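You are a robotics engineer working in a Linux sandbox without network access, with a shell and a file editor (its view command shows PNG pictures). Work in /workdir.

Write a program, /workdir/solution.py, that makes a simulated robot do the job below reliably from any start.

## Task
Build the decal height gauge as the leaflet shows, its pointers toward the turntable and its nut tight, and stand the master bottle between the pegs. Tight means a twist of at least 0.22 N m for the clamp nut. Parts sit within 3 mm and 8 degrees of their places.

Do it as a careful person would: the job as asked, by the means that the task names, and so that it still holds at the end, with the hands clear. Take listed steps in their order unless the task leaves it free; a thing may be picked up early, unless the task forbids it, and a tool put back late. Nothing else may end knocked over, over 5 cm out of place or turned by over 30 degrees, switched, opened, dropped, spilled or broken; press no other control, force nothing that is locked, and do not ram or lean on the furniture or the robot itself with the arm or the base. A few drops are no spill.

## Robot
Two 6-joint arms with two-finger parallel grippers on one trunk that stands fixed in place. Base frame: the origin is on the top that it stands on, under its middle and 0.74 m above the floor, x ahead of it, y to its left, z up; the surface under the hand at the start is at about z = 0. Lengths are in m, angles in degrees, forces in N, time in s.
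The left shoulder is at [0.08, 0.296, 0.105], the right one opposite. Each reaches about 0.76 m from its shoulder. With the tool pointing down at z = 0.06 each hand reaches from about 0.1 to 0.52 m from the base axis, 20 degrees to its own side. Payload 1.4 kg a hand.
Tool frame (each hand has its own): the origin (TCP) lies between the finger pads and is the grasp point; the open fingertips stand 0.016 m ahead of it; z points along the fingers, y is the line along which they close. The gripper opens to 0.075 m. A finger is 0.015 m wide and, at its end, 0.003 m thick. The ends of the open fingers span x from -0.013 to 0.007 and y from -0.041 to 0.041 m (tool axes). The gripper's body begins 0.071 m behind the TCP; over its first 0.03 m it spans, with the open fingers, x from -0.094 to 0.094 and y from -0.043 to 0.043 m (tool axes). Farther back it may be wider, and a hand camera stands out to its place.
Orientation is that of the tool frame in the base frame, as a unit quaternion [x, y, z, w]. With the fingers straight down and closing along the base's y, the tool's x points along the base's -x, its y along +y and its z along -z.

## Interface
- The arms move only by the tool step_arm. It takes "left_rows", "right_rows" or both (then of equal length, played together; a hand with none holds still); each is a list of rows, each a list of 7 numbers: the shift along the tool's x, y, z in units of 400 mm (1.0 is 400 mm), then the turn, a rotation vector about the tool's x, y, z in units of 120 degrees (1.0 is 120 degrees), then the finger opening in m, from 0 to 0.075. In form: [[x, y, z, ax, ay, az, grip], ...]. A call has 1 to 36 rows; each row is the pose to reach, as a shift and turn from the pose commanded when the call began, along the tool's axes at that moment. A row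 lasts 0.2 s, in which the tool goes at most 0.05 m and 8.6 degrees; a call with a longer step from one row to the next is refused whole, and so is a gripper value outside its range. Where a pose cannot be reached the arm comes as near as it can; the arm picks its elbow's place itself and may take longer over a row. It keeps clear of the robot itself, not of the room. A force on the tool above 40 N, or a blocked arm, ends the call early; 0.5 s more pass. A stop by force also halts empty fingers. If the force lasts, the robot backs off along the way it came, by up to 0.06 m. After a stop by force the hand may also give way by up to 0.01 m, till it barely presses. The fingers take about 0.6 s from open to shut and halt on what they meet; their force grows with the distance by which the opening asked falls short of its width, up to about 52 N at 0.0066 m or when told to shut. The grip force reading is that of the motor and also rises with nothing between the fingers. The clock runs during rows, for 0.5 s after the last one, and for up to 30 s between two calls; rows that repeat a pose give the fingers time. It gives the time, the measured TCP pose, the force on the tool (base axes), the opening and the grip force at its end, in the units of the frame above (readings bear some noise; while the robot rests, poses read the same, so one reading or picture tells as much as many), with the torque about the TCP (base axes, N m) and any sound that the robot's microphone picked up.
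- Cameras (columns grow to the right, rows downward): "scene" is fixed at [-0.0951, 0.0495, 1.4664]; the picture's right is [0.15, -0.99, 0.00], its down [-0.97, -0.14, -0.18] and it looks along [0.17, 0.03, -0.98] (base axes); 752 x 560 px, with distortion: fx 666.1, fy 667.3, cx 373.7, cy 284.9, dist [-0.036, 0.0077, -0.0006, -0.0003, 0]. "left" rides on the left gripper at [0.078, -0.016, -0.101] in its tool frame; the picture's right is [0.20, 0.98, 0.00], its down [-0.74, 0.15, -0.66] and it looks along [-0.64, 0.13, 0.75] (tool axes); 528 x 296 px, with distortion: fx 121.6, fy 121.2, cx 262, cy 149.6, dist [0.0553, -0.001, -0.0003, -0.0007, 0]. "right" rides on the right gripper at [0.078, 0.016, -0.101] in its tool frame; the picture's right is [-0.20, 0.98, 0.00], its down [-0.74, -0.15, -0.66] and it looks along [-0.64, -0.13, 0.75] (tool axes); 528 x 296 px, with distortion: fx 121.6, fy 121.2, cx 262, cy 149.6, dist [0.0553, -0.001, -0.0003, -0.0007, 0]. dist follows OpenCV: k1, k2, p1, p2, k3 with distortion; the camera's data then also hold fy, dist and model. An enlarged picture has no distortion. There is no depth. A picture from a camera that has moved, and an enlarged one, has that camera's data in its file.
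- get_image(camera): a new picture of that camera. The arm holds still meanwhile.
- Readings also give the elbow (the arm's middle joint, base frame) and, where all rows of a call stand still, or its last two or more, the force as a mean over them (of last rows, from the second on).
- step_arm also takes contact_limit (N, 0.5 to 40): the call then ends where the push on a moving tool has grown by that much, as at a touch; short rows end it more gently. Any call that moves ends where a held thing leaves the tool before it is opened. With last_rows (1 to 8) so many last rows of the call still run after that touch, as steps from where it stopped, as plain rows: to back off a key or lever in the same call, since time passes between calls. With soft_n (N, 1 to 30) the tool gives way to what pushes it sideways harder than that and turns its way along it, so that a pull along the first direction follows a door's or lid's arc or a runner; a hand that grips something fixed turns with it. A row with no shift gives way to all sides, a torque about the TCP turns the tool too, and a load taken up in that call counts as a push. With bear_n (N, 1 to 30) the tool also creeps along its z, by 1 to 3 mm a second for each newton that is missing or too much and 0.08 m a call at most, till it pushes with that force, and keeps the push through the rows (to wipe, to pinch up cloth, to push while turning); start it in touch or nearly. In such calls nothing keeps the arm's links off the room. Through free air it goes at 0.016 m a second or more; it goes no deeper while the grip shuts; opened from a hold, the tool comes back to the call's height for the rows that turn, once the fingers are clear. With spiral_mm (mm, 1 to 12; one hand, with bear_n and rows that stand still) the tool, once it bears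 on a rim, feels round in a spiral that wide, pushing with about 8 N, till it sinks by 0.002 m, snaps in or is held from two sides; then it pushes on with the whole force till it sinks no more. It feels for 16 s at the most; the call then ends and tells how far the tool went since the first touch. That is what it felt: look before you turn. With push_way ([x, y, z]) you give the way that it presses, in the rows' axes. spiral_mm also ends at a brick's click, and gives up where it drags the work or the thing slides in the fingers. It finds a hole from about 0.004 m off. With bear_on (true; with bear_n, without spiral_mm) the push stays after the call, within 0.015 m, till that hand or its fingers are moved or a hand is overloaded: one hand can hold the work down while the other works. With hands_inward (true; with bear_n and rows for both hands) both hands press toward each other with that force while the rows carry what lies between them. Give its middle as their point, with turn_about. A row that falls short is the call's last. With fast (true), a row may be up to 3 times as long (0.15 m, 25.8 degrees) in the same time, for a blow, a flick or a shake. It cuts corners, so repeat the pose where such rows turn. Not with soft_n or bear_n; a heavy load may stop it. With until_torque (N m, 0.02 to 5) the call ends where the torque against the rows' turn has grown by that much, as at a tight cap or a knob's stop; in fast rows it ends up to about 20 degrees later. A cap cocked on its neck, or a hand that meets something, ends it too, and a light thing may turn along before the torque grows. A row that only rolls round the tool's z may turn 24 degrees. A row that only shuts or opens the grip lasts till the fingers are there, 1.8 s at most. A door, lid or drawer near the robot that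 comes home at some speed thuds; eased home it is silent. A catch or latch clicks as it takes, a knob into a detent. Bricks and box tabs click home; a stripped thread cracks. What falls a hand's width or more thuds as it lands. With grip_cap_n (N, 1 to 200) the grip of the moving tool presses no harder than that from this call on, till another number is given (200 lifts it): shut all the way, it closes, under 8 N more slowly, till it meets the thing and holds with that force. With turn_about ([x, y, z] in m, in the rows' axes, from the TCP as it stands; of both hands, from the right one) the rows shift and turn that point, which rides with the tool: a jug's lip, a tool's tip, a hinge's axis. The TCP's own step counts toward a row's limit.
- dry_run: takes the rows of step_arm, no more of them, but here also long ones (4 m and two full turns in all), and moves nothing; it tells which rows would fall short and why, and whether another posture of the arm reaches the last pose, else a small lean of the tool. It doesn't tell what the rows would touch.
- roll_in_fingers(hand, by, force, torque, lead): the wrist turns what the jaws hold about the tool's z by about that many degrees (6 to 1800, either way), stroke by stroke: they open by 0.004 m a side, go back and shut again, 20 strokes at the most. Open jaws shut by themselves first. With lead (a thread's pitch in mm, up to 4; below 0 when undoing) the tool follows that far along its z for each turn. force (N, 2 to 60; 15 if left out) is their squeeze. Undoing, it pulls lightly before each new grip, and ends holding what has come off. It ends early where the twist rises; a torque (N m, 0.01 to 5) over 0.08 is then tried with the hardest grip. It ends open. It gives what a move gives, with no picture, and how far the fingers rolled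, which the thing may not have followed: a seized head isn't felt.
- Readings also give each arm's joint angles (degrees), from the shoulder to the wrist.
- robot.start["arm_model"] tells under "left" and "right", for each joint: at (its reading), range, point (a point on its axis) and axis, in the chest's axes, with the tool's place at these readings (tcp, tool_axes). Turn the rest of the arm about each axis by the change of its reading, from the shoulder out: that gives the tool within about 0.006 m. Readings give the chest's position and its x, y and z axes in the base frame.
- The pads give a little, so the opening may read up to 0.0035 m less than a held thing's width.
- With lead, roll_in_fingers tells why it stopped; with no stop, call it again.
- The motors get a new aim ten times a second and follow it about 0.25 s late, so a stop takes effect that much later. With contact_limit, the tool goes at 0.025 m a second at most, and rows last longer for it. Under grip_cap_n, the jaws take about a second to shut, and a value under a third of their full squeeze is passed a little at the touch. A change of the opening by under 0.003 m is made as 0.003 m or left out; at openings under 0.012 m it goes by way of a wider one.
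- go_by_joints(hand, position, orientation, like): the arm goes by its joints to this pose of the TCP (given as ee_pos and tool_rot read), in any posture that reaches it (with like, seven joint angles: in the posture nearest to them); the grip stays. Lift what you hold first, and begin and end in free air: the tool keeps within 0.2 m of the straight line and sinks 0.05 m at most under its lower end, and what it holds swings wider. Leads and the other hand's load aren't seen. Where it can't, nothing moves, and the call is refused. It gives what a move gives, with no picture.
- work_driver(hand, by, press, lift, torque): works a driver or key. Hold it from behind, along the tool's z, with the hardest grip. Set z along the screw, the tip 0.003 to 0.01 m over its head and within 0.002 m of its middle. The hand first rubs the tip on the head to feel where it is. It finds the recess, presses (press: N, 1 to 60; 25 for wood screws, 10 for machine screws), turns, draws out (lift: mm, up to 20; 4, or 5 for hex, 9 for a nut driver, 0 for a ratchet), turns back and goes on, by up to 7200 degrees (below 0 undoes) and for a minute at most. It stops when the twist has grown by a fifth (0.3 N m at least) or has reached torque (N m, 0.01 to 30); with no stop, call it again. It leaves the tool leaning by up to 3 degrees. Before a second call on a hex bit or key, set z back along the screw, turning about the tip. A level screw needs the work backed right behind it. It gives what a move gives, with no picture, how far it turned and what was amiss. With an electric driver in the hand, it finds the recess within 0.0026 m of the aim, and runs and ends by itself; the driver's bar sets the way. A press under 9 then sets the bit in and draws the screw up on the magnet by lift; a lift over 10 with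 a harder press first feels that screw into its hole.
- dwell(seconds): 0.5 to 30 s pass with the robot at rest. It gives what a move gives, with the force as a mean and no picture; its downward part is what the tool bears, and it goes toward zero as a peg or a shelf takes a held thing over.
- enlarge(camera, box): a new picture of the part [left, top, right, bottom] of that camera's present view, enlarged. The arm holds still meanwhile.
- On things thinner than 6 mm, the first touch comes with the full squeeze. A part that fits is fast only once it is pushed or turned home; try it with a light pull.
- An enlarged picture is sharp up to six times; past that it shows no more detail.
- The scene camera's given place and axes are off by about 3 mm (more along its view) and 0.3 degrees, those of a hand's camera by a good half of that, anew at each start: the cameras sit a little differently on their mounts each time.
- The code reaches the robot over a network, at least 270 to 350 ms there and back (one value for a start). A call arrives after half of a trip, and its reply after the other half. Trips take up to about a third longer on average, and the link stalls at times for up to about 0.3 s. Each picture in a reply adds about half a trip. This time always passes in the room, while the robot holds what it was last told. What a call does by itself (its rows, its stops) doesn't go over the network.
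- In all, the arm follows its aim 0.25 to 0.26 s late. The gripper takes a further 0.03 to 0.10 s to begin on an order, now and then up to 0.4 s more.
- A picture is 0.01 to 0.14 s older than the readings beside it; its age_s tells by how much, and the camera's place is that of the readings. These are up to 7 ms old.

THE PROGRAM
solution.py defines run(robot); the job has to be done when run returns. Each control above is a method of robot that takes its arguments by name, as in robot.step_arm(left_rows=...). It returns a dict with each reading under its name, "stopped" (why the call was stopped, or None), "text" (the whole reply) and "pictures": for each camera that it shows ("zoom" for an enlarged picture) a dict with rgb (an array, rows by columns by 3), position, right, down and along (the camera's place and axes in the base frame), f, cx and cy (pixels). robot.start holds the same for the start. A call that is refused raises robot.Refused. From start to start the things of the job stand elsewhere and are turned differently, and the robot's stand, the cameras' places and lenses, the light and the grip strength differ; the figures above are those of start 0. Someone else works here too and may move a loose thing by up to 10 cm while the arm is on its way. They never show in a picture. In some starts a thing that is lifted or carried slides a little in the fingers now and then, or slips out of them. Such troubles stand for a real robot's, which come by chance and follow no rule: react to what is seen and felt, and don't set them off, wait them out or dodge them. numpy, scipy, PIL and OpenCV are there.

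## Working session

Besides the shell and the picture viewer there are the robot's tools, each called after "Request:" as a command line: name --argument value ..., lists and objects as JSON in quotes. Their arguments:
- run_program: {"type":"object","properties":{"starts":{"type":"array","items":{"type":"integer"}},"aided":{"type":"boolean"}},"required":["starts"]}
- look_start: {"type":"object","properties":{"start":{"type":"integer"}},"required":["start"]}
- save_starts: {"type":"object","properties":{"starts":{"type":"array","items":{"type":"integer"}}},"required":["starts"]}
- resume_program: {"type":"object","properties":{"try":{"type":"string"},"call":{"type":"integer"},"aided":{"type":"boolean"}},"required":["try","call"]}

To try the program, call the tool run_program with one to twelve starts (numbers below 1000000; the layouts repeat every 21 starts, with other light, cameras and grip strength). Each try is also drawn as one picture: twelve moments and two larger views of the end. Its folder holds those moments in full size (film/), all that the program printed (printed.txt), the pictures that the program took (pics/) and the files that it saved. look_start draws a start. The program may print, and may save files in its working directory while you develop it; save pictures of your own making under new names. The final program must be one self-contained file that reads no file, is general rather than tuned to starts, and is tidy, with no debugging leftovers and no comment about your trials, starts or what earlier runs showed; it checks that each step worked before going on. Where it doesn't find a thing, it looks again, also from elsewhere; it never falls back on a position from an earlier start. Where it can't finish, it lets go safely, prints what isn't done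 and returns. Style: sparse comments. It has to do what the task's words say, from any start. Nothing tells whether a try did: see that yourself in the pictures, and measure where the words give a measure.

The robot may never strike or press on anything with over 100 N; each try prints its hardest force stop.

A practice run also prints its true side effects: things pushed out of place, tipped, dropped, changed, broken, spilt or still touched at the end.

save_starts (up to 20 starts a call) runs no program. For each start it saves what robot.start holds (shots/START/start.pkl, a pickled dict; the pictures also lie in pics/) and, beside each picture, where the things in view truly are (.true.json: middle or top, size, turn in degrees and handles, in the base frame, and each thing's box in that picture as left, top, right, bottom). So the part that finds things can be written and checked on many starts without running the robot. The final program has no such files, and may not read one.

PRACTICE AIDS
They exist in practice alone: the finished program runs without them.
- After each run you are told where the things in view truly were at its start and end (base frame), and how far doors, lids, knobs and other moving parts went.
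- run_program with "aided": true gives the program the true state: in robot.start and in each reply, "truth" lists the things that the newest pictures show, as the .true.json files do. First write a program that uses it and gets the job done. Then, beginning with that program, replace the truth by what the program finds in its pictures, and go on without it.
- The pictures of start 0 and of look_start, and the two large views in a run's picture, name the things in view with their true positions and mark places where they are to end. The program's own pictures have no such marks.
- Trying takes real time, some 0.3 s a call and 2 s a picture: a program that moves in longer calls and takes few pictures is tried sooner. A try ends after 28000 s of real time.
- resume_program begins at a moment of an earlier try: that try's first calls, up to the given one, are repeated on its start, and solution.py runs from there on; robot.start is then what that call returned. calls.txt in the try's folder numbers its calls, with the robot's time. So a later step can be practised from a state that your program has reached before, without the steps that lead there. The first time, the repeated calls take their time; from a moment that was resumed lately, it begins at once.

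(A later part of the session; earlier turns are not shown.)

```bash
cd /workdir; cat src/e_* src/f_*
```

```text
from d_model import *
# ---
STACK = [f'{colour} {part}' for colour in SPACERS for part in ('spacer', 'pointer')]
PEGS = [f'peg {k + 1}' for k in range(4)]
ORDER = ['bush', 'bearing', 'cross', *PEGS, 'column', *STACK, 'washer', 'nut', 'bottle']
FIXTURES = ['plate', 'leaflet', 'rack', 'holder']
SEEN = 0.42
BENCH = np.array([(-0.6, -0.44), (0.61, 0.37)])  # Its top, seen from the plate that is screwed to it.


Sighting = namedtuple('Sighting', 'score pose fit')


class Sight:
    """Finds things in pictures and keeps track of them."""

    def __init__(self, robot, make_arm):
        self.robot, self.belief = robot, Belief()
        self.arms = [make_arm(self.belief, hand, robot) for hand in SIDE]
        self.scene = Camera(self.belief, 'scene', None, robot.start['pictures']['scene'], np.eye(4),
                            spread((3, 3, 6), 0.3))
        self.things = {name: Thing(self.belief, name, name.rstrip(' 1234')) for name in FIXTURES + ORDER}
        self.plate = self.things['plate']

    def known(self):
        return [thing for thing in self.things.values() if thing.known]

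    def screens(self, view, but=None, posed=None):
        shapes = [(thing.kind.shape, thing.pose) for thing in self.known() if thing is not but and not thing.misses]
        balls = [POST]
        for arm in self.arms:
            own = arm.camera is view.camera
            shapes += [pair for pair in arm.finger_poses() if pair[0] is not but or not own] + [(PALM, arm.pose)] * own
            balls.append(np.c_[arm.balls(arm.frames), arm.radii][(arm.ball_links < 5) | (not own)])
        balls, eye = np.concatenate(balls), inv(view.camera.pose)
        return Screens([(shape, eye @ T) for shape, T in shapes], apply(eye, balls[:, :3]), balls[:, 3])

    def photo(self, camera, box):
        picture = self.robot.enlarge(camera=camera.name, box=[float(edge) for edge in box])['pictures']['zoom']
        return View(camera, picture['rgb'], picture['f'], (picture['cx'], picture['cy']))

    def panorama(self, camera):
        tile = camera.size / 2.6
        corners = [(camera.size - tile) * [i, j] / 2 for j in range(3) for i in range(3)]
        return stitch([self.photo(camera, [*corner, *corner + tile]) for corner in corners])

    def expect(self, view, shape, T, S):
        """How the corrections move a shape in the view, and the covariance of what a fit of it will find."""
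        eye, S_eye = view.camera.locate()
        A, T = screw(inv(T)) @ (S - S_eye), inv(eye) @ T
        ray = apply(T, shape.middle)
        grain = 1 / (2 * shape.radius * view.f / norm(ray))
        noise = np.diag(np.square(spread(0.08 + 0.15 * norm(ray) / view.f / MM, 0.1 + 0.5 * grain / DEG)))
        noise[:3, :3] += np.outer(*[ray @ T[:3, :3] * (0.5 * grain + 0.001)] * 2)
        about = screw(pose(p=shape.middle))
        return A, A @ self.belief.P @ A.T + about @ noise @ about.T

    @staticmethod
    def measure(view, shape, T, C, screens):
        T = inv(view.camera.pose) @ T
        sway = 3 * math.sqrt(np.trace(C[:3, :3])) + 3 * shape.radius * math.sqrt(np.trace(C[3:, 3:]))
        return fit(view.part(apply(T, shape.middle), 1.3 * shape.radius + sway), shape, T, C, screens)

    def track(self, view, thing, nudged=False):
        """Corrects the belief by what the view shows of a thing. True if seen, False if it should be and is not."""
        shape, (T, S) = thing.kind.shape, thing.locate()
        X = apply(inv(view.camera.pose) @ T, shape.skin)
        if not view.shows(X).any() or shape.radius * view.f / norm(X.mean(0)) < 9:
            return None
        screens, (A, C) = self.screens(view, thing), self.expect(view, shape, T, S)
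        found = self.measure(view, shape, T, C, screens)
        if nudged and found:
            wide = C + (A[:, thing.part] * np.square(thing.play)) @ A[:, thing.part].T
            other = self.measure(view, shape, T, wide, screens)
            if other and other.score > max(found.score - 0.01, SEEN) and evidence(other, wide) > evidence(other, C) + 2:
                thing.loosen(thing.play)
                found, C = other, wide
        view.cache[thing.name] = found
        if found is None or (found.share < 0.25 and found.count < 50):
            return None
        if found.score < SEEN:
            return False if found.share > 0.7 and found.score < 0.3 else None
        if thing.name == 'leaflet':
            C = C + np.diag(np.square(spread(3, 1)))
        self.belief.update(A, C, found)
        thing.misses = 0
        return True

    def track_fingers(self, view, arm):
        for shape, T in arm.finger_poses():
            A, C = self.expect(view, shape, T, arm.fingers.locate()[1])
            C += np.diag(np.square(spread((0.3, 0.5, 0.3), 0.4)))
            found = self.measure(view, shape, T, C, self.screens(view, shape))
            view.cache[shape] = found
            if found and found.score > 0.3:
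                self.belief.update(A, C, found)

    def track_all(self, view, focus=()):
        """Tracks all that the view shows; tells for each thing in focus whether it was seen."""
        for thing in sorted(self.known(), key=lambda thing: (thing is not self.plate, -thing.kind.shape.radius)):
            if thing not in focus and not thing.misses and self.track(view, thing) is False and not thing.placed:
                thing.misses = int(thing.name in ORDER and thing.parent is None)
        return [self.track(view, thing, True) for thing in focus]

    def on_bench(self, points, border=0.0):
        if not self.plate.known:
            return np.ones(points.shape[:-1], bool)
        xy = apply(inv(self.plate.pose), points)[..., :2]
        return ((xy > BENCH[0] + border) & (xy < BENCH[1] - border)).all(-1)

    def learn_bench(self, view):
        """Takes the commonest colour of the top ahead of the robot as the camera's colour of the bench."""
        points = ground((0.28, 0), (0.26, 0.5), 0.015, 0).reshape(-1, 3)
        X = apply(inv(view.camera.pose), points[self.on_bench(points, 0.03)])
        X = X[view.shows(X)]
        X = X[~self.screens(view).hide(X)] if len(X) else X
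        if len(X) > 150:
            logs = view.logs_at(X[None])[0]
            tints = logs[:, ::2] - logs[:, 1:2]
            alike = norm(tints[::8, None] - tints) < 0.03
            greenish = (tints[::8] < 0.02).all(1) & (logs[::8, 1] > np.percentile(logs[:, 1], 90) - 0.7)
            view.camera.bench = np.median(logs[alike[(alike.sum(1) * greenish).argmax()]], 0)

    def floor_under(self, thing, point):
        """The height at which a thing rests that stands or lies there."""
        for name, height in (('rack', 3 * MM if thing.name in PEGS else 14 * MM), ('plate', 12 * MM)):
            under = self.things[name]
            if under.known and clearance(point * [1, 1, 0] + [0, 0, MM], under.pose, under.kind.solids) < 0:
                return height
        return 0.0

    def crowded(self, thing, T):
        """Whether the thing would stand within another one."""
        points = apply(T, thing.kind.shape.skin)
        return any((clearance(points, other.pose, other.kind.solids) < -2.5 * MM).mean() > 0.12 for other in self.known()
                   if other is not thing and not other.misses and (other.name, thing.kind) != ('rack', KINDS['peg']))

    def seeds(self, view, thing, height, screens, near, reach):
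        """Places at that height where a patch of the thing's colour shows."""
        size = thing.kind.spot_size
        points = ground(near, (reach + size,) * 2, size / 5, height)
        X = apply(inv(view.camera.pose), points)
        image = likeness(view.logs_at(X) - view.camera.bench, thing.kind.colour) * view.shows(X)
        image = cv2.GaussianBlur(image, (0, 0), 2.8)
        beside = [np.roll(image, (round(11 * math.cos(a)), round(11 * math.sin(a))), (0, 1)) for a in np.arange(8) * math.pi / 4]
        patches = image - np.sort(beside, 0)[-3]
        peaks = (patches > 0.1) & (patches >= cv2.dilate(patches, np.ones((9, 9))))
        points, X, patches = points[peaks], X[peaks], patches[peaks]
        free = self.on_bench(points, -0.01 - 0.2 * height) & (size * view.f > 7 * norm(X))
        free[free] = ~screens.hide(X[free])
        for other in self.known():
            if other is not thing and other.name in ORDER and not other.misses:
                free &= clearance(points, other.pose, other.kind.solids) > 0
        return points[free][np.argsort(-patches[free])]

    def guesses(self, view, thing, rest, screens, near, reach):
        kind, eye = thing.kind, view.camera.pose
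        middle = apply(rest, kind.spot if rest[2, 2] > 0.9 else kind.shape.middle)
        folds = kind.folds if abs(rest[2, 2]) > 0.9 else 1
        corners = apply(rest, kind.shape.a) - middle
        span = norm(corners[:, :2]).max()
        for point in self.seeds(view, thing, middle[2], screens, near, reach)[:8 if folds == 1 else 24]:
            X, slack = apply(inv(eye), point), max(0.6 * kind.spot_size, min(0.6 * span, 0.05))
            part = view.part(X, 1.1 * norm(corners).max() + slack, 400)
            scale = part.f / norm(X)
            count = math.ceil(min(span * scale * 1.2, 90) / folds) if folds else 1
            tries = []
            for yaw in np.arange(count) / count * 2 * math.pi / max(folds, 1):
                stand = spin(yaw) @ shift(*-middle) @ rest
                score, moved_by = slide_fit(part, kind, inv(eye) @ shift(*point) @ stand, int(slack * scale + 4))
                tries.append((score, yaw, tuple(moved_by), stand))
            for score, yaw, moved_by, stand in sorted(tries, reverse=True)[:2]:
                ray = eye[:3, :3] @ part.rays(part.pixels(X) + moved_by)
                height = middle[2] + self.floor_under(thing, point)
                yield score, shift(*eye[:3, 3] + ray * (height - eye[2, 3]) / ray[2]) @ stand

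    def judge(self, view, thing, T, screens):
        """How well a thing at about that pose explains the view, that pose, and its fit."""
        shape, (eye, S) = thing.kind.shape, view.camera.locate()
        middle, skew = apply(T, shape.middle), math.sqrt(np.trace(S[3:] @ self.belief.P @ S[3:].T) / 3)
        C = np.diag(np.square(spread((3, 3, 0.1), (skew / DEG, skew / DEG, 5))))
        C[:3, :3] += np.outer(*[skew * (middle - eye[:3, 3])] * 2)
        about = screw(inv(T) @ shift(*middle))
        part = view.part(apply(inv(eye), middle), 1.3 * shape.radius + 0.012, 500)
        found = fit(part, shape, inv(eye) @ T, about @ C @ about.T, screens)
        if found is None or found.share < 0.4 or any(norm(middle - place) < 0.015 for place in thing.refuted):
            return Sighting(0.0, T, found)
        fitted = T @ twist(found.motion)
        skin = facing(shape, inv(eye) @ fitted)
        skin = skin[view.shows(skin) & ~screens.hide(skin)]
        if len(skin) < 8 or self.crowded(thing, fitted) or not self.on_bench(middle, -0.01):
            return Sighting(0.0, T, found)
        colour = likeness(view.logs_at(skin[None]) - view.camera.bench, thing.kind.colour).mean()
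        return Sighting(found.score * min(1.0, 0.4 + colour) * min(1.0, 0.45 + 0.65 * found.share) * (colour > 0.25), T, found)

    def search(self, view, thing, rests, near=(0.2, 0), reach=0.85):
        screens = self.screens(view, thing)
        guesses = [guess for rest in rests for guess in self.guesses(view, thing, rest, screens, near, reach)]
        judged = [self.judge(view, thing, T, screens) for score, T in sorted(guesses, key=lambda pair: -pair[0])[:6]]
        return max(judged, key=lambda sighting: sighting.score, default=Sighting(0.0, None, None))

    def settle(self, thing, T, mm):
        """Takes a thing as resting loose at that pose, to within so many millimetres."""
        tilt = 0.15 if abs(T[2, 2]) > 0.99 else 1.0
        yaw = mm / 2 if thing.kind.folds or abs(T[2, 2]) < 0.9 else 0
        thing.attach(None, T, spread((mm, mm, 0.3 + tilt / 2), (tilt, tilt, yaw)), apply(T, thing.kind.shape.middle))
        thing.known, thing.placed, thing.misses, thing.play = True, False, 0, spread((4, 4, 1), (0, 0, 6 * bool(yaw)))

    def find(self, view, thing, lying, near=(0.2, 0), reach=0.85):
        """Searches a view for a thing and takes it in."""
        best = self.search(view, thing, thing.kind.rests[:1], near, reach)
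        if lying and best.score < 0.6 and thing.kind.rests[1:]:
            other = self.search(view, thing, thing.kind.rests[1:], near, reach)
            best = other if other.score > max(best.score + 0.08, lying) else best
        if best.score < 0.48:
            return False
        self.settle(thing, best.pose, 30)
        self.belief.update(*self.expect(view, thing.kind.shape, *thing.locate()), best.fit)
        return True


def ground(near, reach, cell, height):
    return np.stack(np.meshgrid(*[c + np.arange(-r, r, cell) for c, r in zip(near, reach)], [height]), -1)[:, :, 0]
from e_sight import *
# ---
OPEN = 0.075
PAD = np.array([-0.002, 0, 0.008])  # Where the pads hold a part, in the tool's frame.


def between(A, B, shares):
    turn = rotvec(B[:3, :3] @ A[:3, :3].T)
    return np.array([pose(rot(turn * s) @ A[:3, :3], A[:3, 3] + (B[:3, 3] - A[:3, 3]) * s) for s in shares])


def effort(path):
    """For each step of a joint path, the share of a row that it takes."""
    T = links(path)[:, 5]
    turn = np.arccos(np.clip(((T[1:, :3, :3] * T[:-1, :3, :3]).sum((1, 2)) - 1) / 2, -1, 1))
    return np.max([norm(np.diff(T[:, :3, 3], axis=0)) / 0.04, turn / (7 * DEG),
                   np.abs(np.diff(path, axis=0)).max(1) / (8 * DEG)], 0)


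def paced(path, pace=1.0):
    """Rows along a joint path that start and stop gently."""
    done = np.concatenate([[0], np.cumsum(effort(path) + 1e-9)]) / pace
    count = math.ceil(done[-1] + 1.8)
    speed = np.minimum(np.minimum(np.arange(1, count + 1), np.arange(count, 0, -1)) / 2.8, 1)
    return np.stack([np.interp(np.cumsum(speed) / speed.sum() * done[-1], done, joint) for joint in path.T], 1)


class Arm(ArmModel):
    """Moves an arm. Its joints stick, so fine moves shake their aims by about as much as they lag."""
    SLACK = np.array([0.3, 1.0, -0.9, 0.8, -0.75, 0.9]) * DEG

    def __init__(self, belief, hand, robot):
        super().__init__(belief, hand, robot.start)
        self.robot, self.other, self.reply = robot, None, robot.start
        self.aim, self.droop, self.sure = self.q.copy(), np.zeros(6), False
        self.grip, self.load, self.parked = OPEN, None, False

    @property
    def angles(self):
        return self.q + self.offsets(self.q, self.lean)

    @property
    def goal(self):
        """The true angles at which the present aim would leave the arm if nothing held it back."""
        q = self.aim + self.droop
        return q + self.offsets(q, 0)

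    def hull(self, frames):
        """Balls that the other arm keeps clear of: centres and radii."""
        return np.vstack([np.c_[self.balls(frames), self.radii][self.radii > 0.015],
                          np.c_[apply(frames[5], [(-0.04, 0, -0.06), (0, 0, -0.02)]), [0.075, 0.055]]])

    def solve(self, T):
        return solve_joints(inv(self.root.pose) @ T)

    def leeway(self, angles):
        """How far the nearest joint is from its end; below zero where out of reach."""
        q = angles - self.belief.x[self.zeros]
        return np.nan_to_num(np.minimum(q - self.low, self.high - q).min(-1), nan=-1)

    def aims_for(self, path):
        return np.array([angles - self.offsets(angles - self.belief.x[self.zeros], 0) for angles in path]) - self.droop

    def hear(self, reply):
        for arm in self, self.other:
            arm.take_reading(reply)
            arm.reply, arm.lean = reply, np.clip((arm.aim + arm.droop - arm.q) / np.abs(arm.SLACK), -1, 1)

    def play(self, aims, grip=None, **options):
        """Runs through joint aims, a row each; False if the robot cut that short."""
        aims, self.parked = np.clip(aims, self.low, self.high), False
        self.grip = self.grip if grip is None else float(np.clip(grip, 0, OPEN))
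        steps = np.ceil(effort(np.vstack([self.aim, aims])) / 1.2 + 1e-6).astype(int)
        aims = np.vstack([np.linspace(b, a, n, endpoint=False)[::-1] for a, b, n in zip([self.aim, *aims], aims, steps)])
        for part in np.array_split(aims, math.ceil(len(aims) / 36)):
            rows = [[*(T[:3, 3] / 0.4).tolist(), *(rotvec(T[:3, :3]) / (120 * DEG)).tolist(), self.grip]
                    for T in inv(links(self.aim)[5]) @ links(part)[:, 5]]
            self.aim = part[-1]
            self.hear(self.robot.step_arm(**{self.hand + '_rows': rows}, **options))
            if self.reply['stopped'] or 'out of reach' in self.reply['text']:
                self.aim, self.sure = self.q.copy(), False
                return False
        return True

    def take_aim(self):
        """In free air: tells the robot the aim outright, as rows only add to the aim that it has."""
        q, s = np.clip(self.aim, self.low + DEG, self.high - DEG), self.side
        T = self.origin @ links(q)[5]
        like = np.array([-s * q[0], q[1], 0, q[2] + 90 * DEG, q[3], s * q[4] + 90 * DEG, -s * q[5]]) / DEG
        try:
            reply = self.robot.go_by_joints(hand=self.hand, position=T[:3, 3].tolist(), like=like.tolist(),
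                                            orientation=Rotation.from_matrix(T[:3, :3]).as_quat().tolist())
        except self.robot.Refused:
            return
        self.aim, self.sure = q, True
        self.hear(reply)

    def follow(self, legs, grip=None):
        rows = np.vstack([paced(leg) for leg in legs])
        return self.play(self.aims_for(rows), grip)

    def line(self, T, count):
        """Joint angles along the straight way of the tool from its aim to a pose."""
        path = self.solve(between(self.root.pose @ links(self.goal)[5], T, np.arange(count + 1) / count))
        if self.leeway(path[1:]).min() < -1.5 * DEG:
            raise Trouble(f'the {self.hand} hand cannot reach that far')
        return path

    def slide(self, path, start=1.2, calm=8):
        """Follows a path a row a step with shaking aims, then lets the shaking die away."""
        aims = self.aims_for(path)
        size = np.concatenate([np.full(len(aims), start), np.linspace(1.5, 0.75, calm)])
        signs = np.where(np.arange(len(size))[::-1] // 2 % 2, -1, 1)
        aims = np.vstack([aims, np.repeat(aims[-1:], calm + 1, 0)])
        return self.play(aims + np.append(size * signs, 0)[:, None] * self.SLACK)

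    def glide(self, T, speed=0.05, free=True):
        """Takes the tool straight to a pose; in free air it learns how far the joints rest off their aims."""
        here = self.root.pose @ links(self.goal)[5]
        rows = max(norm(T[:3, 3] - here[:3, 3]) / (0.2 * speed), norm(rotvec(T[:3, :3] @ here[:3, :3].T)) / (4 * DEG))
        done = self.slide(self.line(T, math.ceil(rows + 0.01))[1:], calm=10 if free else 6)
        if done and free:
            self.droop += 0.6 * np.clip(self.q - self.aim - self.droop, -1.5 * DEG, 1.5 * DEG)
        return done

    def dart(self, T, pace=0.6):
        return self.play(self.aims_for(paced(self.line(T, 12), pace)))

    def set_grip(self, width, **options):
        return self.play([self.aim] * 2, width, **options)
```

```bash
cd /workdir; cat src/g_* src/h_*
```

```text
from f_arm import *
# ---
class Room:
    """All that one arm must keep clear of."""
    MARGIN = 0.018

    def __init__(self, sight, arm, ceiling=0.0, alone=False):
        self.arm, self.ceiling = arm, ceiling
        self.things = [(thing, thing.pose, thing.middle) for thing in sight.known() if thing is not arm.load]
        self.walls = inv(sight.plate.pose)
        self.balls = POST if alone else np.vstack([POST, arm.other.hull(arm.other.frames)])
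        self.margins = np.where(arm.ball_links == 5, 3 * MM, 9 * MM)

    def to_things(self, points, radii, lowered=0.0):
        least = np.minimum(points[..., 2] - radii - self.ceiling + lowered, 0.06)
        seen = apply(self.walls, points)
        least = np.minimum(least, np.minimum(BENCH[1, 0] - seen[..., 0], seen[..., 1] - BENCH[0, 1]) - radii - 0.006)
        radii = np.broadcast_to(radii, least.shape)
        flat, low, high = points.reshape(-1, 3), points.min((0, 1)) - 0.1, points.max((0, 1)) + 0.1
        for thing, T, middle in self.things:
            size = thing.kind.shape.radius
            if (middle > low - size).all() and (middle < high + size).all():
                near = (np.square(flat - middle).sum(1).reshape(least.shape) < np.square(radii + size + 0.03))
                gaps = clearance(points[near], T, thing.kind.solids) - radii[near] - thing.vague
                least[near] = np.minimum(least[near], gaps)
        return least.min(1)

    @staticmethod
    def to_balls(points, radii, centres, sizes):
        square = np.square(points).sum(-1)[..., None] + np.square(centres).sum(-1)[..., None, :]
        square -= 2 * points @ np.swapaxes(centres, -1, -2)
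        return (np.sqrt(np.maximum(square, 0)) - sizes - radii[:, None]).min((1, 2))

    def gaps(self, angles, gap, load=None, coarse=False):
        """For each posture the least room about the arm, its fingers at that gap and the points that they hold."""
        arm, link = self.arm, self.arm.ball_links
        frames = arm.root.pose @ links(angles)
        balls, radii = arm.balls(frames), arm.radii + self.margins
        finger = FINGER_POINTS[::3 if coarse else 1] + [0, gap / 2, 0]
        tips = apply(frames[:, 5], np.vstack([finger, finger * [1, -1, 1]] + ([] if load is None else [load])))
        high = balls[:, link > 1], radii[link > 1]
        hand = np.hstack([balls[:, link > 3], tips[:, ::5]]), np.append(radii[link > 3], 0 * tips[0, ::5, 0] + 0.008)
        upper = balls[:, link == 1], radii[link == 1], self.ceiling
        return np.min([self.to_things(*high), self.to_things(*upper), self.to_things(tips, 0.0),
                       self.to_balls(*high, self.balls[:, :3], self.balls[:, 3]),
                       self.to_balls(*hand, self.balls[:, :3], self.balls[:, 3]),
                       self.to_balls(*hand, balls[:, link < 2], arm.radii[link < 2]),
                       self.to_balls(hand[0][:, 4:], hand[1][4:], balls[:, link == 2], arm.radii[link == 2]) + 0.02,
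                       norm(frames[:, 4, :2, 3] - frames[:, 0, :2, 3]) - 0.07], 0)

    def path(self, start, end, gap):
        """Corners of a free way between two postures, or None."""
        arm, dice = self.arm, np.random.default_rng(1)
        load = arm.load and apply(inv(arm.pose) @ arm.load.pose, arm.load.kind.shape.skin[::1 if arm.load.kind.height > 0.1 else 4])
        ends = np.array([start, end])
        tight, weights = self.gaps(ends, gap, load, True) - 0.002, np.array([0.35, 0.4, 0.35, 0.22, 0.17, 0.08])

        def far(a, b):
            return norm((a - b) * weights)

        def free(a, b):
            way = np.linspace(a, b, int(far(a, b) / 0.012) + 2)
            for part in (way[2::5], way) if len(way) > 10 else (way,):
                need = np.minimum((tight + 0.12 * far(part[:, None], ends)).min(1), self.MARGIN)
                if (self.gaps(part, gap, load, True) < need).any():
                    return False
            return True

        def raised(angles, by):
            T = shift(z=by) @ links(angles)[5]
            for lean in np.arange(0, 70, 5) * DEG:
                higher = solve_joints(pose(rot(-lean * turns(2, angles[0])[:, 1]) @ T[:3, :3], T[:3, 3]))
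                if arm.leeway(higher) > 2 * DEG:
                    return higher
            return angles

        def shortened(way):
            short = [way[0]]
            while len(way) > 1:
                way = way[next((k for k in range(len(way) - 1, 1, -1) if free(way[0], way[k])), 1):]
                short.append(way[0])
            return short

        if free(start, end):
            return [start, end]
        heights = links(ends)[:, 5, 2, 3] + arm.origin[2, 3]
        for level in (0.09, 0.13, 0.18, 0.25, 0.32, 0.4, 0.48):
            way = [start, *(raised(a, max(level - z, 0.02)) for a, z in zip(ends, heights)), end]
            if all(free(a, b) for a, b in zip(way, way[1:])):
                return shortened(way)
        trees = [[start]], [[end]]
        for k in range(1200):
            grown, other = trees[k % 2], trees[1 - k % 2]
            if k % 3:
                aim = grown[dice.integers(len(grown))][-1] + dice.normal(0, 0.35, 6)
            else:
                aim = dice.uniform(arm.low, arm.high)
            branch = min(grown, key=lambda way: far(way[-1], aim))
            step = branch[-1] + (aim - branch[-1]) * min(1.0, dice.uniform(0.04, 0.25) / far(aim, branch[-1]))
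            if arm.leeway(step) > 2 * DEG and free(branch[-1], step):
                grown.append(branch + [step])
                meeting = min(other, key=lambda way: far(way[-1], step))
                if free(step, meeting[-1]):
                    return shortened((grown[-1] + meeting[::-1])[::-1 if k % 2 else 1])
        return None


class Station:
    """Where a part rests, on what, how far it must rise to come free, and whether it is threaded on the column."""

    def __init__(self, local, parent=None, depth=0.0, threaded=False):
        self.local, self.parent, self.depth, self.threaded = local, parent, depth, threaded

    def at(self, height):
        return (self.parent.pose if self.parent else np.eye(4)) @ shift(z=height) @ self.local

    def height_of(self, T):
        return float((self.at(1) - self.at(0))[:3, 3] @ (T - self.at(0))[:3, 3])


Stance = namedtuple('Stance', 'cost tool short rise')
TILTS = np.array([-32, -24, -12, 0, 10, 20, 28, 35, 42, 47, 51, 57, 66, 78, 90, 102, 114, 122, -43, -57]) * DEG
SPARE = 0.005  # Between an open finger and its part.
FINGER_END = (FINGER_RINGS[:, :2].reshape(-1, 3) + [0.6, 0, 1]) * MM - PAD


def grasps(kind, T):
    """Poses of the tool in the frame of a part that rests as at T, but for the part's symmetry."""
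    found, up = {}, T[2, :3]
    for k, (ahead, z, heading) in enumerate(kind.grips):
        for tilt in TILTS:
            R = aimed(heading, tilt)
            height = max(z, kind.floor + 2 * MM - (FINGER_END @ R[2, :3]).min())
            tool = spin(heading) @ shift(ahead, 0, height) @ aimed(0, tilt) @ shift(*-PAD)
            if up[2] < 0.9:
                tools = [tool for tool in copies(kind, T, tool) @ tool if abs((T @ tool)[2, 1]) < 0.1]
                if not tools:
                    continue
                tool = min(tools, key=lambda tool: (T @ tool)[2, 2])
                sunk = T[2, 3] + (kind.shape.a @ up).min() + 2 * MM - apply(T @ tool, FINGER_END + PAD)[:, 2].min()
                tool = shift(*up * max(sunk, 0)) @ tool
            if height < kind.height + 3 * MM:
                found[k, tilt] = tool
    return found


def copies(kind, T, tool):
    """The turns about its axis that leave a part alike; of a lying round one, those that keep the jaws level."""
    if kind.folds or abs(T[2, 2]) > 0.9:
        return spin(np.arange(kind.folds or 24) * 2 * math.pi / (kind.folds or 24))
    return spin(math.atan2(T[2, 1], T[2, 0]) - math.atan2(tool[1, 1], tool[0, 1]) + np.array([1, -1]) * math.pi / 2)


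def stances(room, kind, stations, tools):
    """For each station, and each grasp that works there, the best way to hold the tool."""
    arm, rows = room.arm, []
    for n, station in enumerate(stations):
        rest = station.at(0)
        top = apply(rest, kind.shape.a)[:, 2].max()
        for key, base in tools.items():
            for tool in copies(kind, rest, base) @ base:
                T, short = rest @ tool, 0.0
                if abs(T[2, 1]) > 0.1 or T[2, 2] > 0.1:
                    continue
                if station.threaded and T[2, 2] < -0.45:
                    palm = apply(tool, (0, 0, -0.059))
                    headroom = palm[2] + (palm[:2] @ tool[:2, 2] + 0.004 * abs(T[2, 0])) / T[2, 2] - 0.008
                    short = max(0.0, station.depth - headroom)
                tips = T[2, 3] + ((FINGER_END + PAD) @ T[2, :3]).min()
                rows.append((n, key, tool, T, short, max(station.depth + 0.02, top + 0.012 - tips)))
    best = [{} for _ in stations]
    if not rows:
        return best
    T = np.array([row[3] for row in rows])
    short, rise = np.array([row[4:] for row in rows]).T
    angles = arm.solve(shift(z=np.stack([short, (short + rise) / 2, rise], 1)) @ T[:, None])
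    leeway = arm.leeway(angles).min(1)
    ok = np.flatnonzero((leeway > 2.5 * DEG) & (np.abs(angles[:, :, 4]) < 70 * DEG).all(1))
    for part in np.array_split(ok, len(ok) // 100 + 1) if len(ok) else ():
        gaps = room.gaps(angles[part].reshape(-1, 6), kind.width + 2 * SPARE).reshape(-1, 3).min(1)
        for i, gap in zip(part[gaps > 0.6 * MM], gaps[gaps > 0.6 * MM]):
            n, key, tool, T = rows[i][:4]
            stretch = norm(links(angles[i, 2])[3, :3, 3]) / (UPPER + math.hypot(FORE, FORE_UP) + 0.02)
            cost = (0.15 * max(0.0, 10 - leeway[i] / DEG) + 0.7 * max(0.0, 2 - gap / MM) + short[i] / 0.03
                    + 0.5 * abs(angles[i, 0, 4]) + 0.25 * abs(angles[i, 0, 5]) + 1.2 * abs(T[2, 0] + 0.15) ** 2
                    + 15 * max(0.0, stretch - 0.85)
                    + 400 * norm(np.cross(apply(T, PAD) - apply(stations[n].at(0), kind.shape.middle), EZ)) ** 2)
            if key not in best[n] or cost < best[n][key].cost:
                best[n][key] = Stance(cost, tool, short[i], rise[i])
    return best


Move = namedtuple('Move', 'cost arm key pick place station')


def cheapest(moves):
    return min(moves, key=lambda move: move.cost, default=Move(math.inf, *[None] * 5))


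def best_move(arm, picks, places, station):
    return cheapest(Move(picks[key].cost + places[key].cost, arm, key, picks[key], places[key], station) for key in places)


def free_stations(sight, room, thing, rest):
    """Free places on the bench, in several turns, where a part may be put down to be taken anew."""
    kind, dice = thing.kind, np.random.default_rng(2)
    points = ground((0.3, 0), (0.3, 0.45), 0.03, 0.03).reshape(-1, 3)
    points = points[sight.on_bench(points, 0.06)]
    points = points[dice.permutation(len(points))]
    roots = np.array([arm.origin[:2, 3] for arm in sight.arms])
    reach = norm(points[:, None, :2] - roots)
    points = points[(reach.min(1) > 0.19) & (norm(points[:, :2]) > 0.12)]
    points = points[np.argsort(norm(points[:, None, :2] - roots).max(1) + dice.uniform(0, 0.15, len(points)))]
    stations, centred = [], shift(*-apply(rest, kind.shape.middle) * [1, 1, 0]) @ rest
    folds = kind.folds if rest[2, 2] > 0.9 else 1
    yaws = np.arange(0, 360 / folds, 30) * DEG if folds else [0.0]
    for yaw in yaws:
        T = shift(points[:, 0], points[:, 1]) @ spin(yaw) @ centred
        outline = apply(T, kind.shape.skin[::8]) * [1, 1, 0] + [0, 0, 0.006]
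        free = (room.to_things(outline, 0.0, 1.0) > 0.02) & sight.on_bench(outline, 0.03).all(1)
        stations += [Station(U) for U in T[free][:max(5, 24 // len(yaws))]]
    return stations


def plan_move(sight, thing, source, target, shunned=()):
    """The next move that brings a part nearer its station: there, or to a free place from which it can get there."""
    kind, lying = thing.kind, source.at(0)[2, 2] < 0.9
    tools, rooms = grasps(kind, source.at(0)), [Room(sight, arm, alone=True) for arm in sight.arms]
    picks = [stances(room, kind, [source], tools)[0] for room in rooms]
    for room, pick in zip(rooms, picks):
        room.things = [entry for entry in room.things if entry[0] is not thing]
        for move in shunned:
            if move.arm is room.arm and move.key in pick:
                pick[move.key] = pick[move.key]._replace(cost=pick[move.key].cost + 1.5)

    def moves(picks, stations, tools):
        places = [stances(room, kind, stations, {key: tools[key] for key in pick}) for room, pick in zip(rooms, picks)]
        return [cheapest(best_move(room.arm, pick, place[n], station) for room, pick, place in zip(rooms, picks, places))
                for n, station in enumerate(stations)]

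    best = moves(picks, [target], tools)[0]
    for rest in kind.rests[:2 if lying else 1]:
        if best.cost > 8:
            stations, next_tools = free_stations(sight, rooms[0], thing, rest), grasps(kind, rest)
            ends = [stances(room, kind, [target], next_tools)[0] for room in rooms]
            for first, second in zip(moves(picks, stations, tools), moves(ends, stations, next_tools)):
                best = cheapest([best, first._replace(cost=first.cost + second.cost + 2)])
    if best.cost == math.inf:
        raise Trouble(f'no way to move the {thing.name}')
    return best
from g_room import *
# ---
LARGEST_FIRST = ['plate', 'leaflet', 'bottle', 'rack', 'holder', *STACK[1::2], *STACK[::2], 'bush', 'cross', 'nut',
                 'bearing', 'washer', *PEGS, 'column']


class Explorer(Sight):
    """Moves the arms about to see things."""

    def __init__(self, robot):
        super().__init__(robot, Arm)
        self.arms[0].other, self.arms[1].other = self.arms[::-1]
        self.dice = np.random.default_rng(0)

    def missing(self):
        return [self.things[name] for name in LARGEST_FIRST if not self.things[name].known]

    def room(self, arm):
        """An arm's room; whatever has not been found may stand anywhere."""
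        return Room(self, arm, max((thing.kind.height for thing in self.missing() if thing.name != 'holder'), default=0))

    def travel(self, arm, angles, grip=None):
        gap = arm.gap if grip is None else max(arm.gap, grip)
        corners = self.room(arm).path(arm.angles, angles, gap)
        if corners is None:
            raise Trouble(f'no free way for the {arm.hand} arm')
        if not arm.follow([np.linspace(a, b, 25) for a, b in zip(corners, corners[1:])], grip):
            raise Trouble(f'the {arm.hand} arm was stopped on its way')
        if not arm.sure:
            arm.take_aim()

    def raise_hand(self, arm, height):
        """Takes a hand straight up, leaning it only as far as its wrist needs to."""
        T, side, lean, path = links(arm.aim)[5], turns(2, arm.aim[0])[:, 1], 0.0, [arm.aim]
        for z in np.linspace(T[2, 3], max(T[2, 3], height - arm.origin[2, 3]), 11)[1:]:
            while lean < 1.5:
                q = solve_joints(pose(rot(-lean * side) @ T[:3, :3], (*T[:2, 3], z)))
                if q[3] < max(84 * DEG, arm.aim[3] + 1e-3):
                    path.append(q)
                    break
                lean += 0.5 * DEG
        arm.play(paced(np.array(path), 0.7))
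        arm.take_aim()

    def bench_cells(self):
        cells = apply(self.plate.pose, ground(BENCH.mean(0), (BENCH[1] - BENCH[0]) / 2 - 0.015, 0.03, 0.015).reshape(-1, 3))
        reach = np.array([norm(cells - arm.origin[:3, 3]) for arm in self.arms]).min(0)
        cells = cells[(reach < 0.75) & (reach > 0.11) & (norm(cells) > 0.06)]
        for thing in self.known():
            if thing.name in ('leaflet', 'bottle'):
                cells = cells[clearance(cells, thing.pose, thing.kind.solids) > 0.005]
        return cells

    def in_sight(self, view, points):
        X = apply(inv(view.camera.pose), points)
        seen = view.shows(X) & (norm(X) < 1.7 * MM * view.f * (1 if view.camera is self.scene else 0.9))
        screens = self.screens(view)
        screens.radii = screens.radii + 0.012
        seen[seen] = ~screens.hide(X[seen])
        return seen

    def viewpoint(self, room, points, hand_worth):
        """Free postures that leave most of the points open to the scene camera, or show them to the hand's."""
        arm, eye = room.arm, self.scene.pose[:3, 3]
        tries = self.dice.uniform(*np.array([(-110, -28, -45, 15, -35, -100), (110, 30, 30, 82, 35, 100)]) * DEG, (500, 6))
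        if not hand_worth:
            tries[:, 4:] = 0
        tries = tries[room.gaps(tries, OPEN, None, True) > 0.028][:120]
        frames = arm.root.pose @ links(tries)
        X, big = points - eye, arm.radii > 0.018
        fixed = Screens([(thing.kind.shape, shift(*-eye) @ thing.pose) for thing in self.known() if thing.kind.height > 0.1],
                        room.balls[:, :3] - eye, room.balls[:, 3])
        clear, worth = ~fixed.hide(X), []
        for F, balls, angles in zip(frames, arm.balls(frames), tries):
            gain = 1.0 * (clear & ~Screens.crossed(X, balls[big] - eye, arm.radii[big] + 0.02).any(1))
            Y = apply(inv(F[5] @ arm.camera.local), points)
            shown = (np.abs(Y[:, :2]) < Y[:, 2:] * [1.4, 0.85]).all(1) & (norm(Y) < 0.5)
            crowding = max(0.0, 0.3 - F[5, 1, 3] * arm.side) + max(0.0, 0.25 - norm(F[5, :3, 3] - self.plate.middle))
            worth.append(np.maximum(gain, hand_worth * shown).mean() - 0.02 * abs(angles[0]) - crowding * (not hand_worth))
        return tries[np.argsort(worth)[::-1][:4]]

    def go_to_any(self, arm, postures):
        for angles in postures:
            try:
                self.travel(arm, angles)
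                return True
            except Trouble:
                continue
        return False

    def inspect(self, camera, lying):
        view = self.panorama(camera)
        self.track_all(view)
        if camera.bench is None:
            self.learn_bench(view)
        for thing in self.missing() if camera.bench is not None else ():
            if self.plate.known or thing is self.plate:
                strict = not self.things['leaflet'].known and thing.kind.colour in ('white', 'steel')
                if not strict:
                    self.find(view, thing, lying)
        return view

    def get_ready(self):
        """Finds the plate, and with it the bench, while the hands come up to where nothing stands."""
        for stage in range(3):
            for arm in self.arms:
                if stage == 1:
                    self.raise_hand(arm, 0.31)
                if stage == 2:
                    arm.play(paced(np.linspace(arm.aim, [arm.aim[0], -22 * DEG, -10 * DEG, 80 * DEG, 0, 0], 20)))
            self.inspect(self.scene, 0)
            for arm in self.arms:
                if not self.plate.known:
                    self.inspect(arm.camera, 0)
            if stage and self.plate.known:
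                return
        raise Trouble('the base plate is nowhere to be seen')

    def survey(self, wanted):
        """Looks from ever new places until the wanted things are found."""
        cells = self.bench_cells()
        unseen = np.ones(len(cells), bool)
        for turn in range(7):
            if all(thing.known for thing in wanted):
                break
            if unseen.mean() < 0.02:
                unseen[:] = True
            for arm in self.arms:
                self.go_to_any(arm, self.viewpoint(self.room(arm), cells[unseen], 0.5 if turn < 2 else 2.0))
            for camera in (self.scene, *(arm.camera for arm in self.arms)):
                if self.missing():
                    view = self.inspect(camera, 0.62 if turn < 1 else 0.52)
                    unseen &= ~self.in_sight(view, cells) | (turn > 1 and camera is self.scene)

    def park(self, arm, postures=()):
        """Takes an arm out of the scene camera's way and out of that of the other arm in these postures."""
        room = self.room(arm)
        for angles in postures:
            room.balls = np.vstack([room.balls, arm.other.hull(arm.other.root.pose @ links(angles))])
        if arm.parked and room.gaps(arm.angles[None], OPEN, None, True)[0] > 0.02:
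            return
        points = [thing.middle + [0, 0, 0.03] for thing in self.known() if thing.name in ORDER and not thing.placed]
        points += list(apply(self.plate.pose, [(x, 0, z) for x in (-0.07, 0.04) for z in (0.04, 0.1, 0.16, 0.22)]))
        arm.parked = self.go_to_any(arm, self.viewpoint(room, np.array(points), 0))

    def glance(self, camera, point, radius):
        """A picture of all within the radius of a point."""
        X = apply(inv(camera.pose), point)
        zoom = camera.size[1] / camera.focal[1] / 2 * max(X[2], 0) ** 2 / norm(X) / radius
        return self.photo(camera, camera.box(point, np.clip(zoom, 1.25, 6)))

    def look(self, arm, focus, point, radius):
        view = self.glance(arm.camera, point, radius)
        if not arm.load:
            self.track_fingers(view, arm)
        return self.track_all(view, focus)

    def look_for(self, thing, near):
        """Searches about a place for a thing that is not where it was."""
        thing.known, point = False, np.array([*near[:2], 0.02])
        for camera in (self.scene, *(arm.camera for arm in self.arms)):
            X = apply(inv(camera.pose), point)
            if camera is self.scene or norm(X) < min(0.45, 1.6 * X[2]):
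                view = self.glance(camera, point, 0.13 + thing.kind.shape.radius)
                self.track_all(view)
                if camera.bench is None:
                    self.learn_bench(view)
                if camera.bench is not None and self.find(view, thing, 0.6, near[:2], 0.14):
                    return

    def catch_up(self):
        """Finds the things again that the last pictures have missed; tells whether there were any."""
        moved_things = [thing for thing in self.known() if thing.misses]
        for thing in moved_things:
            self.look_for(thing, thing.middle)
        return bool(moved_things)
```

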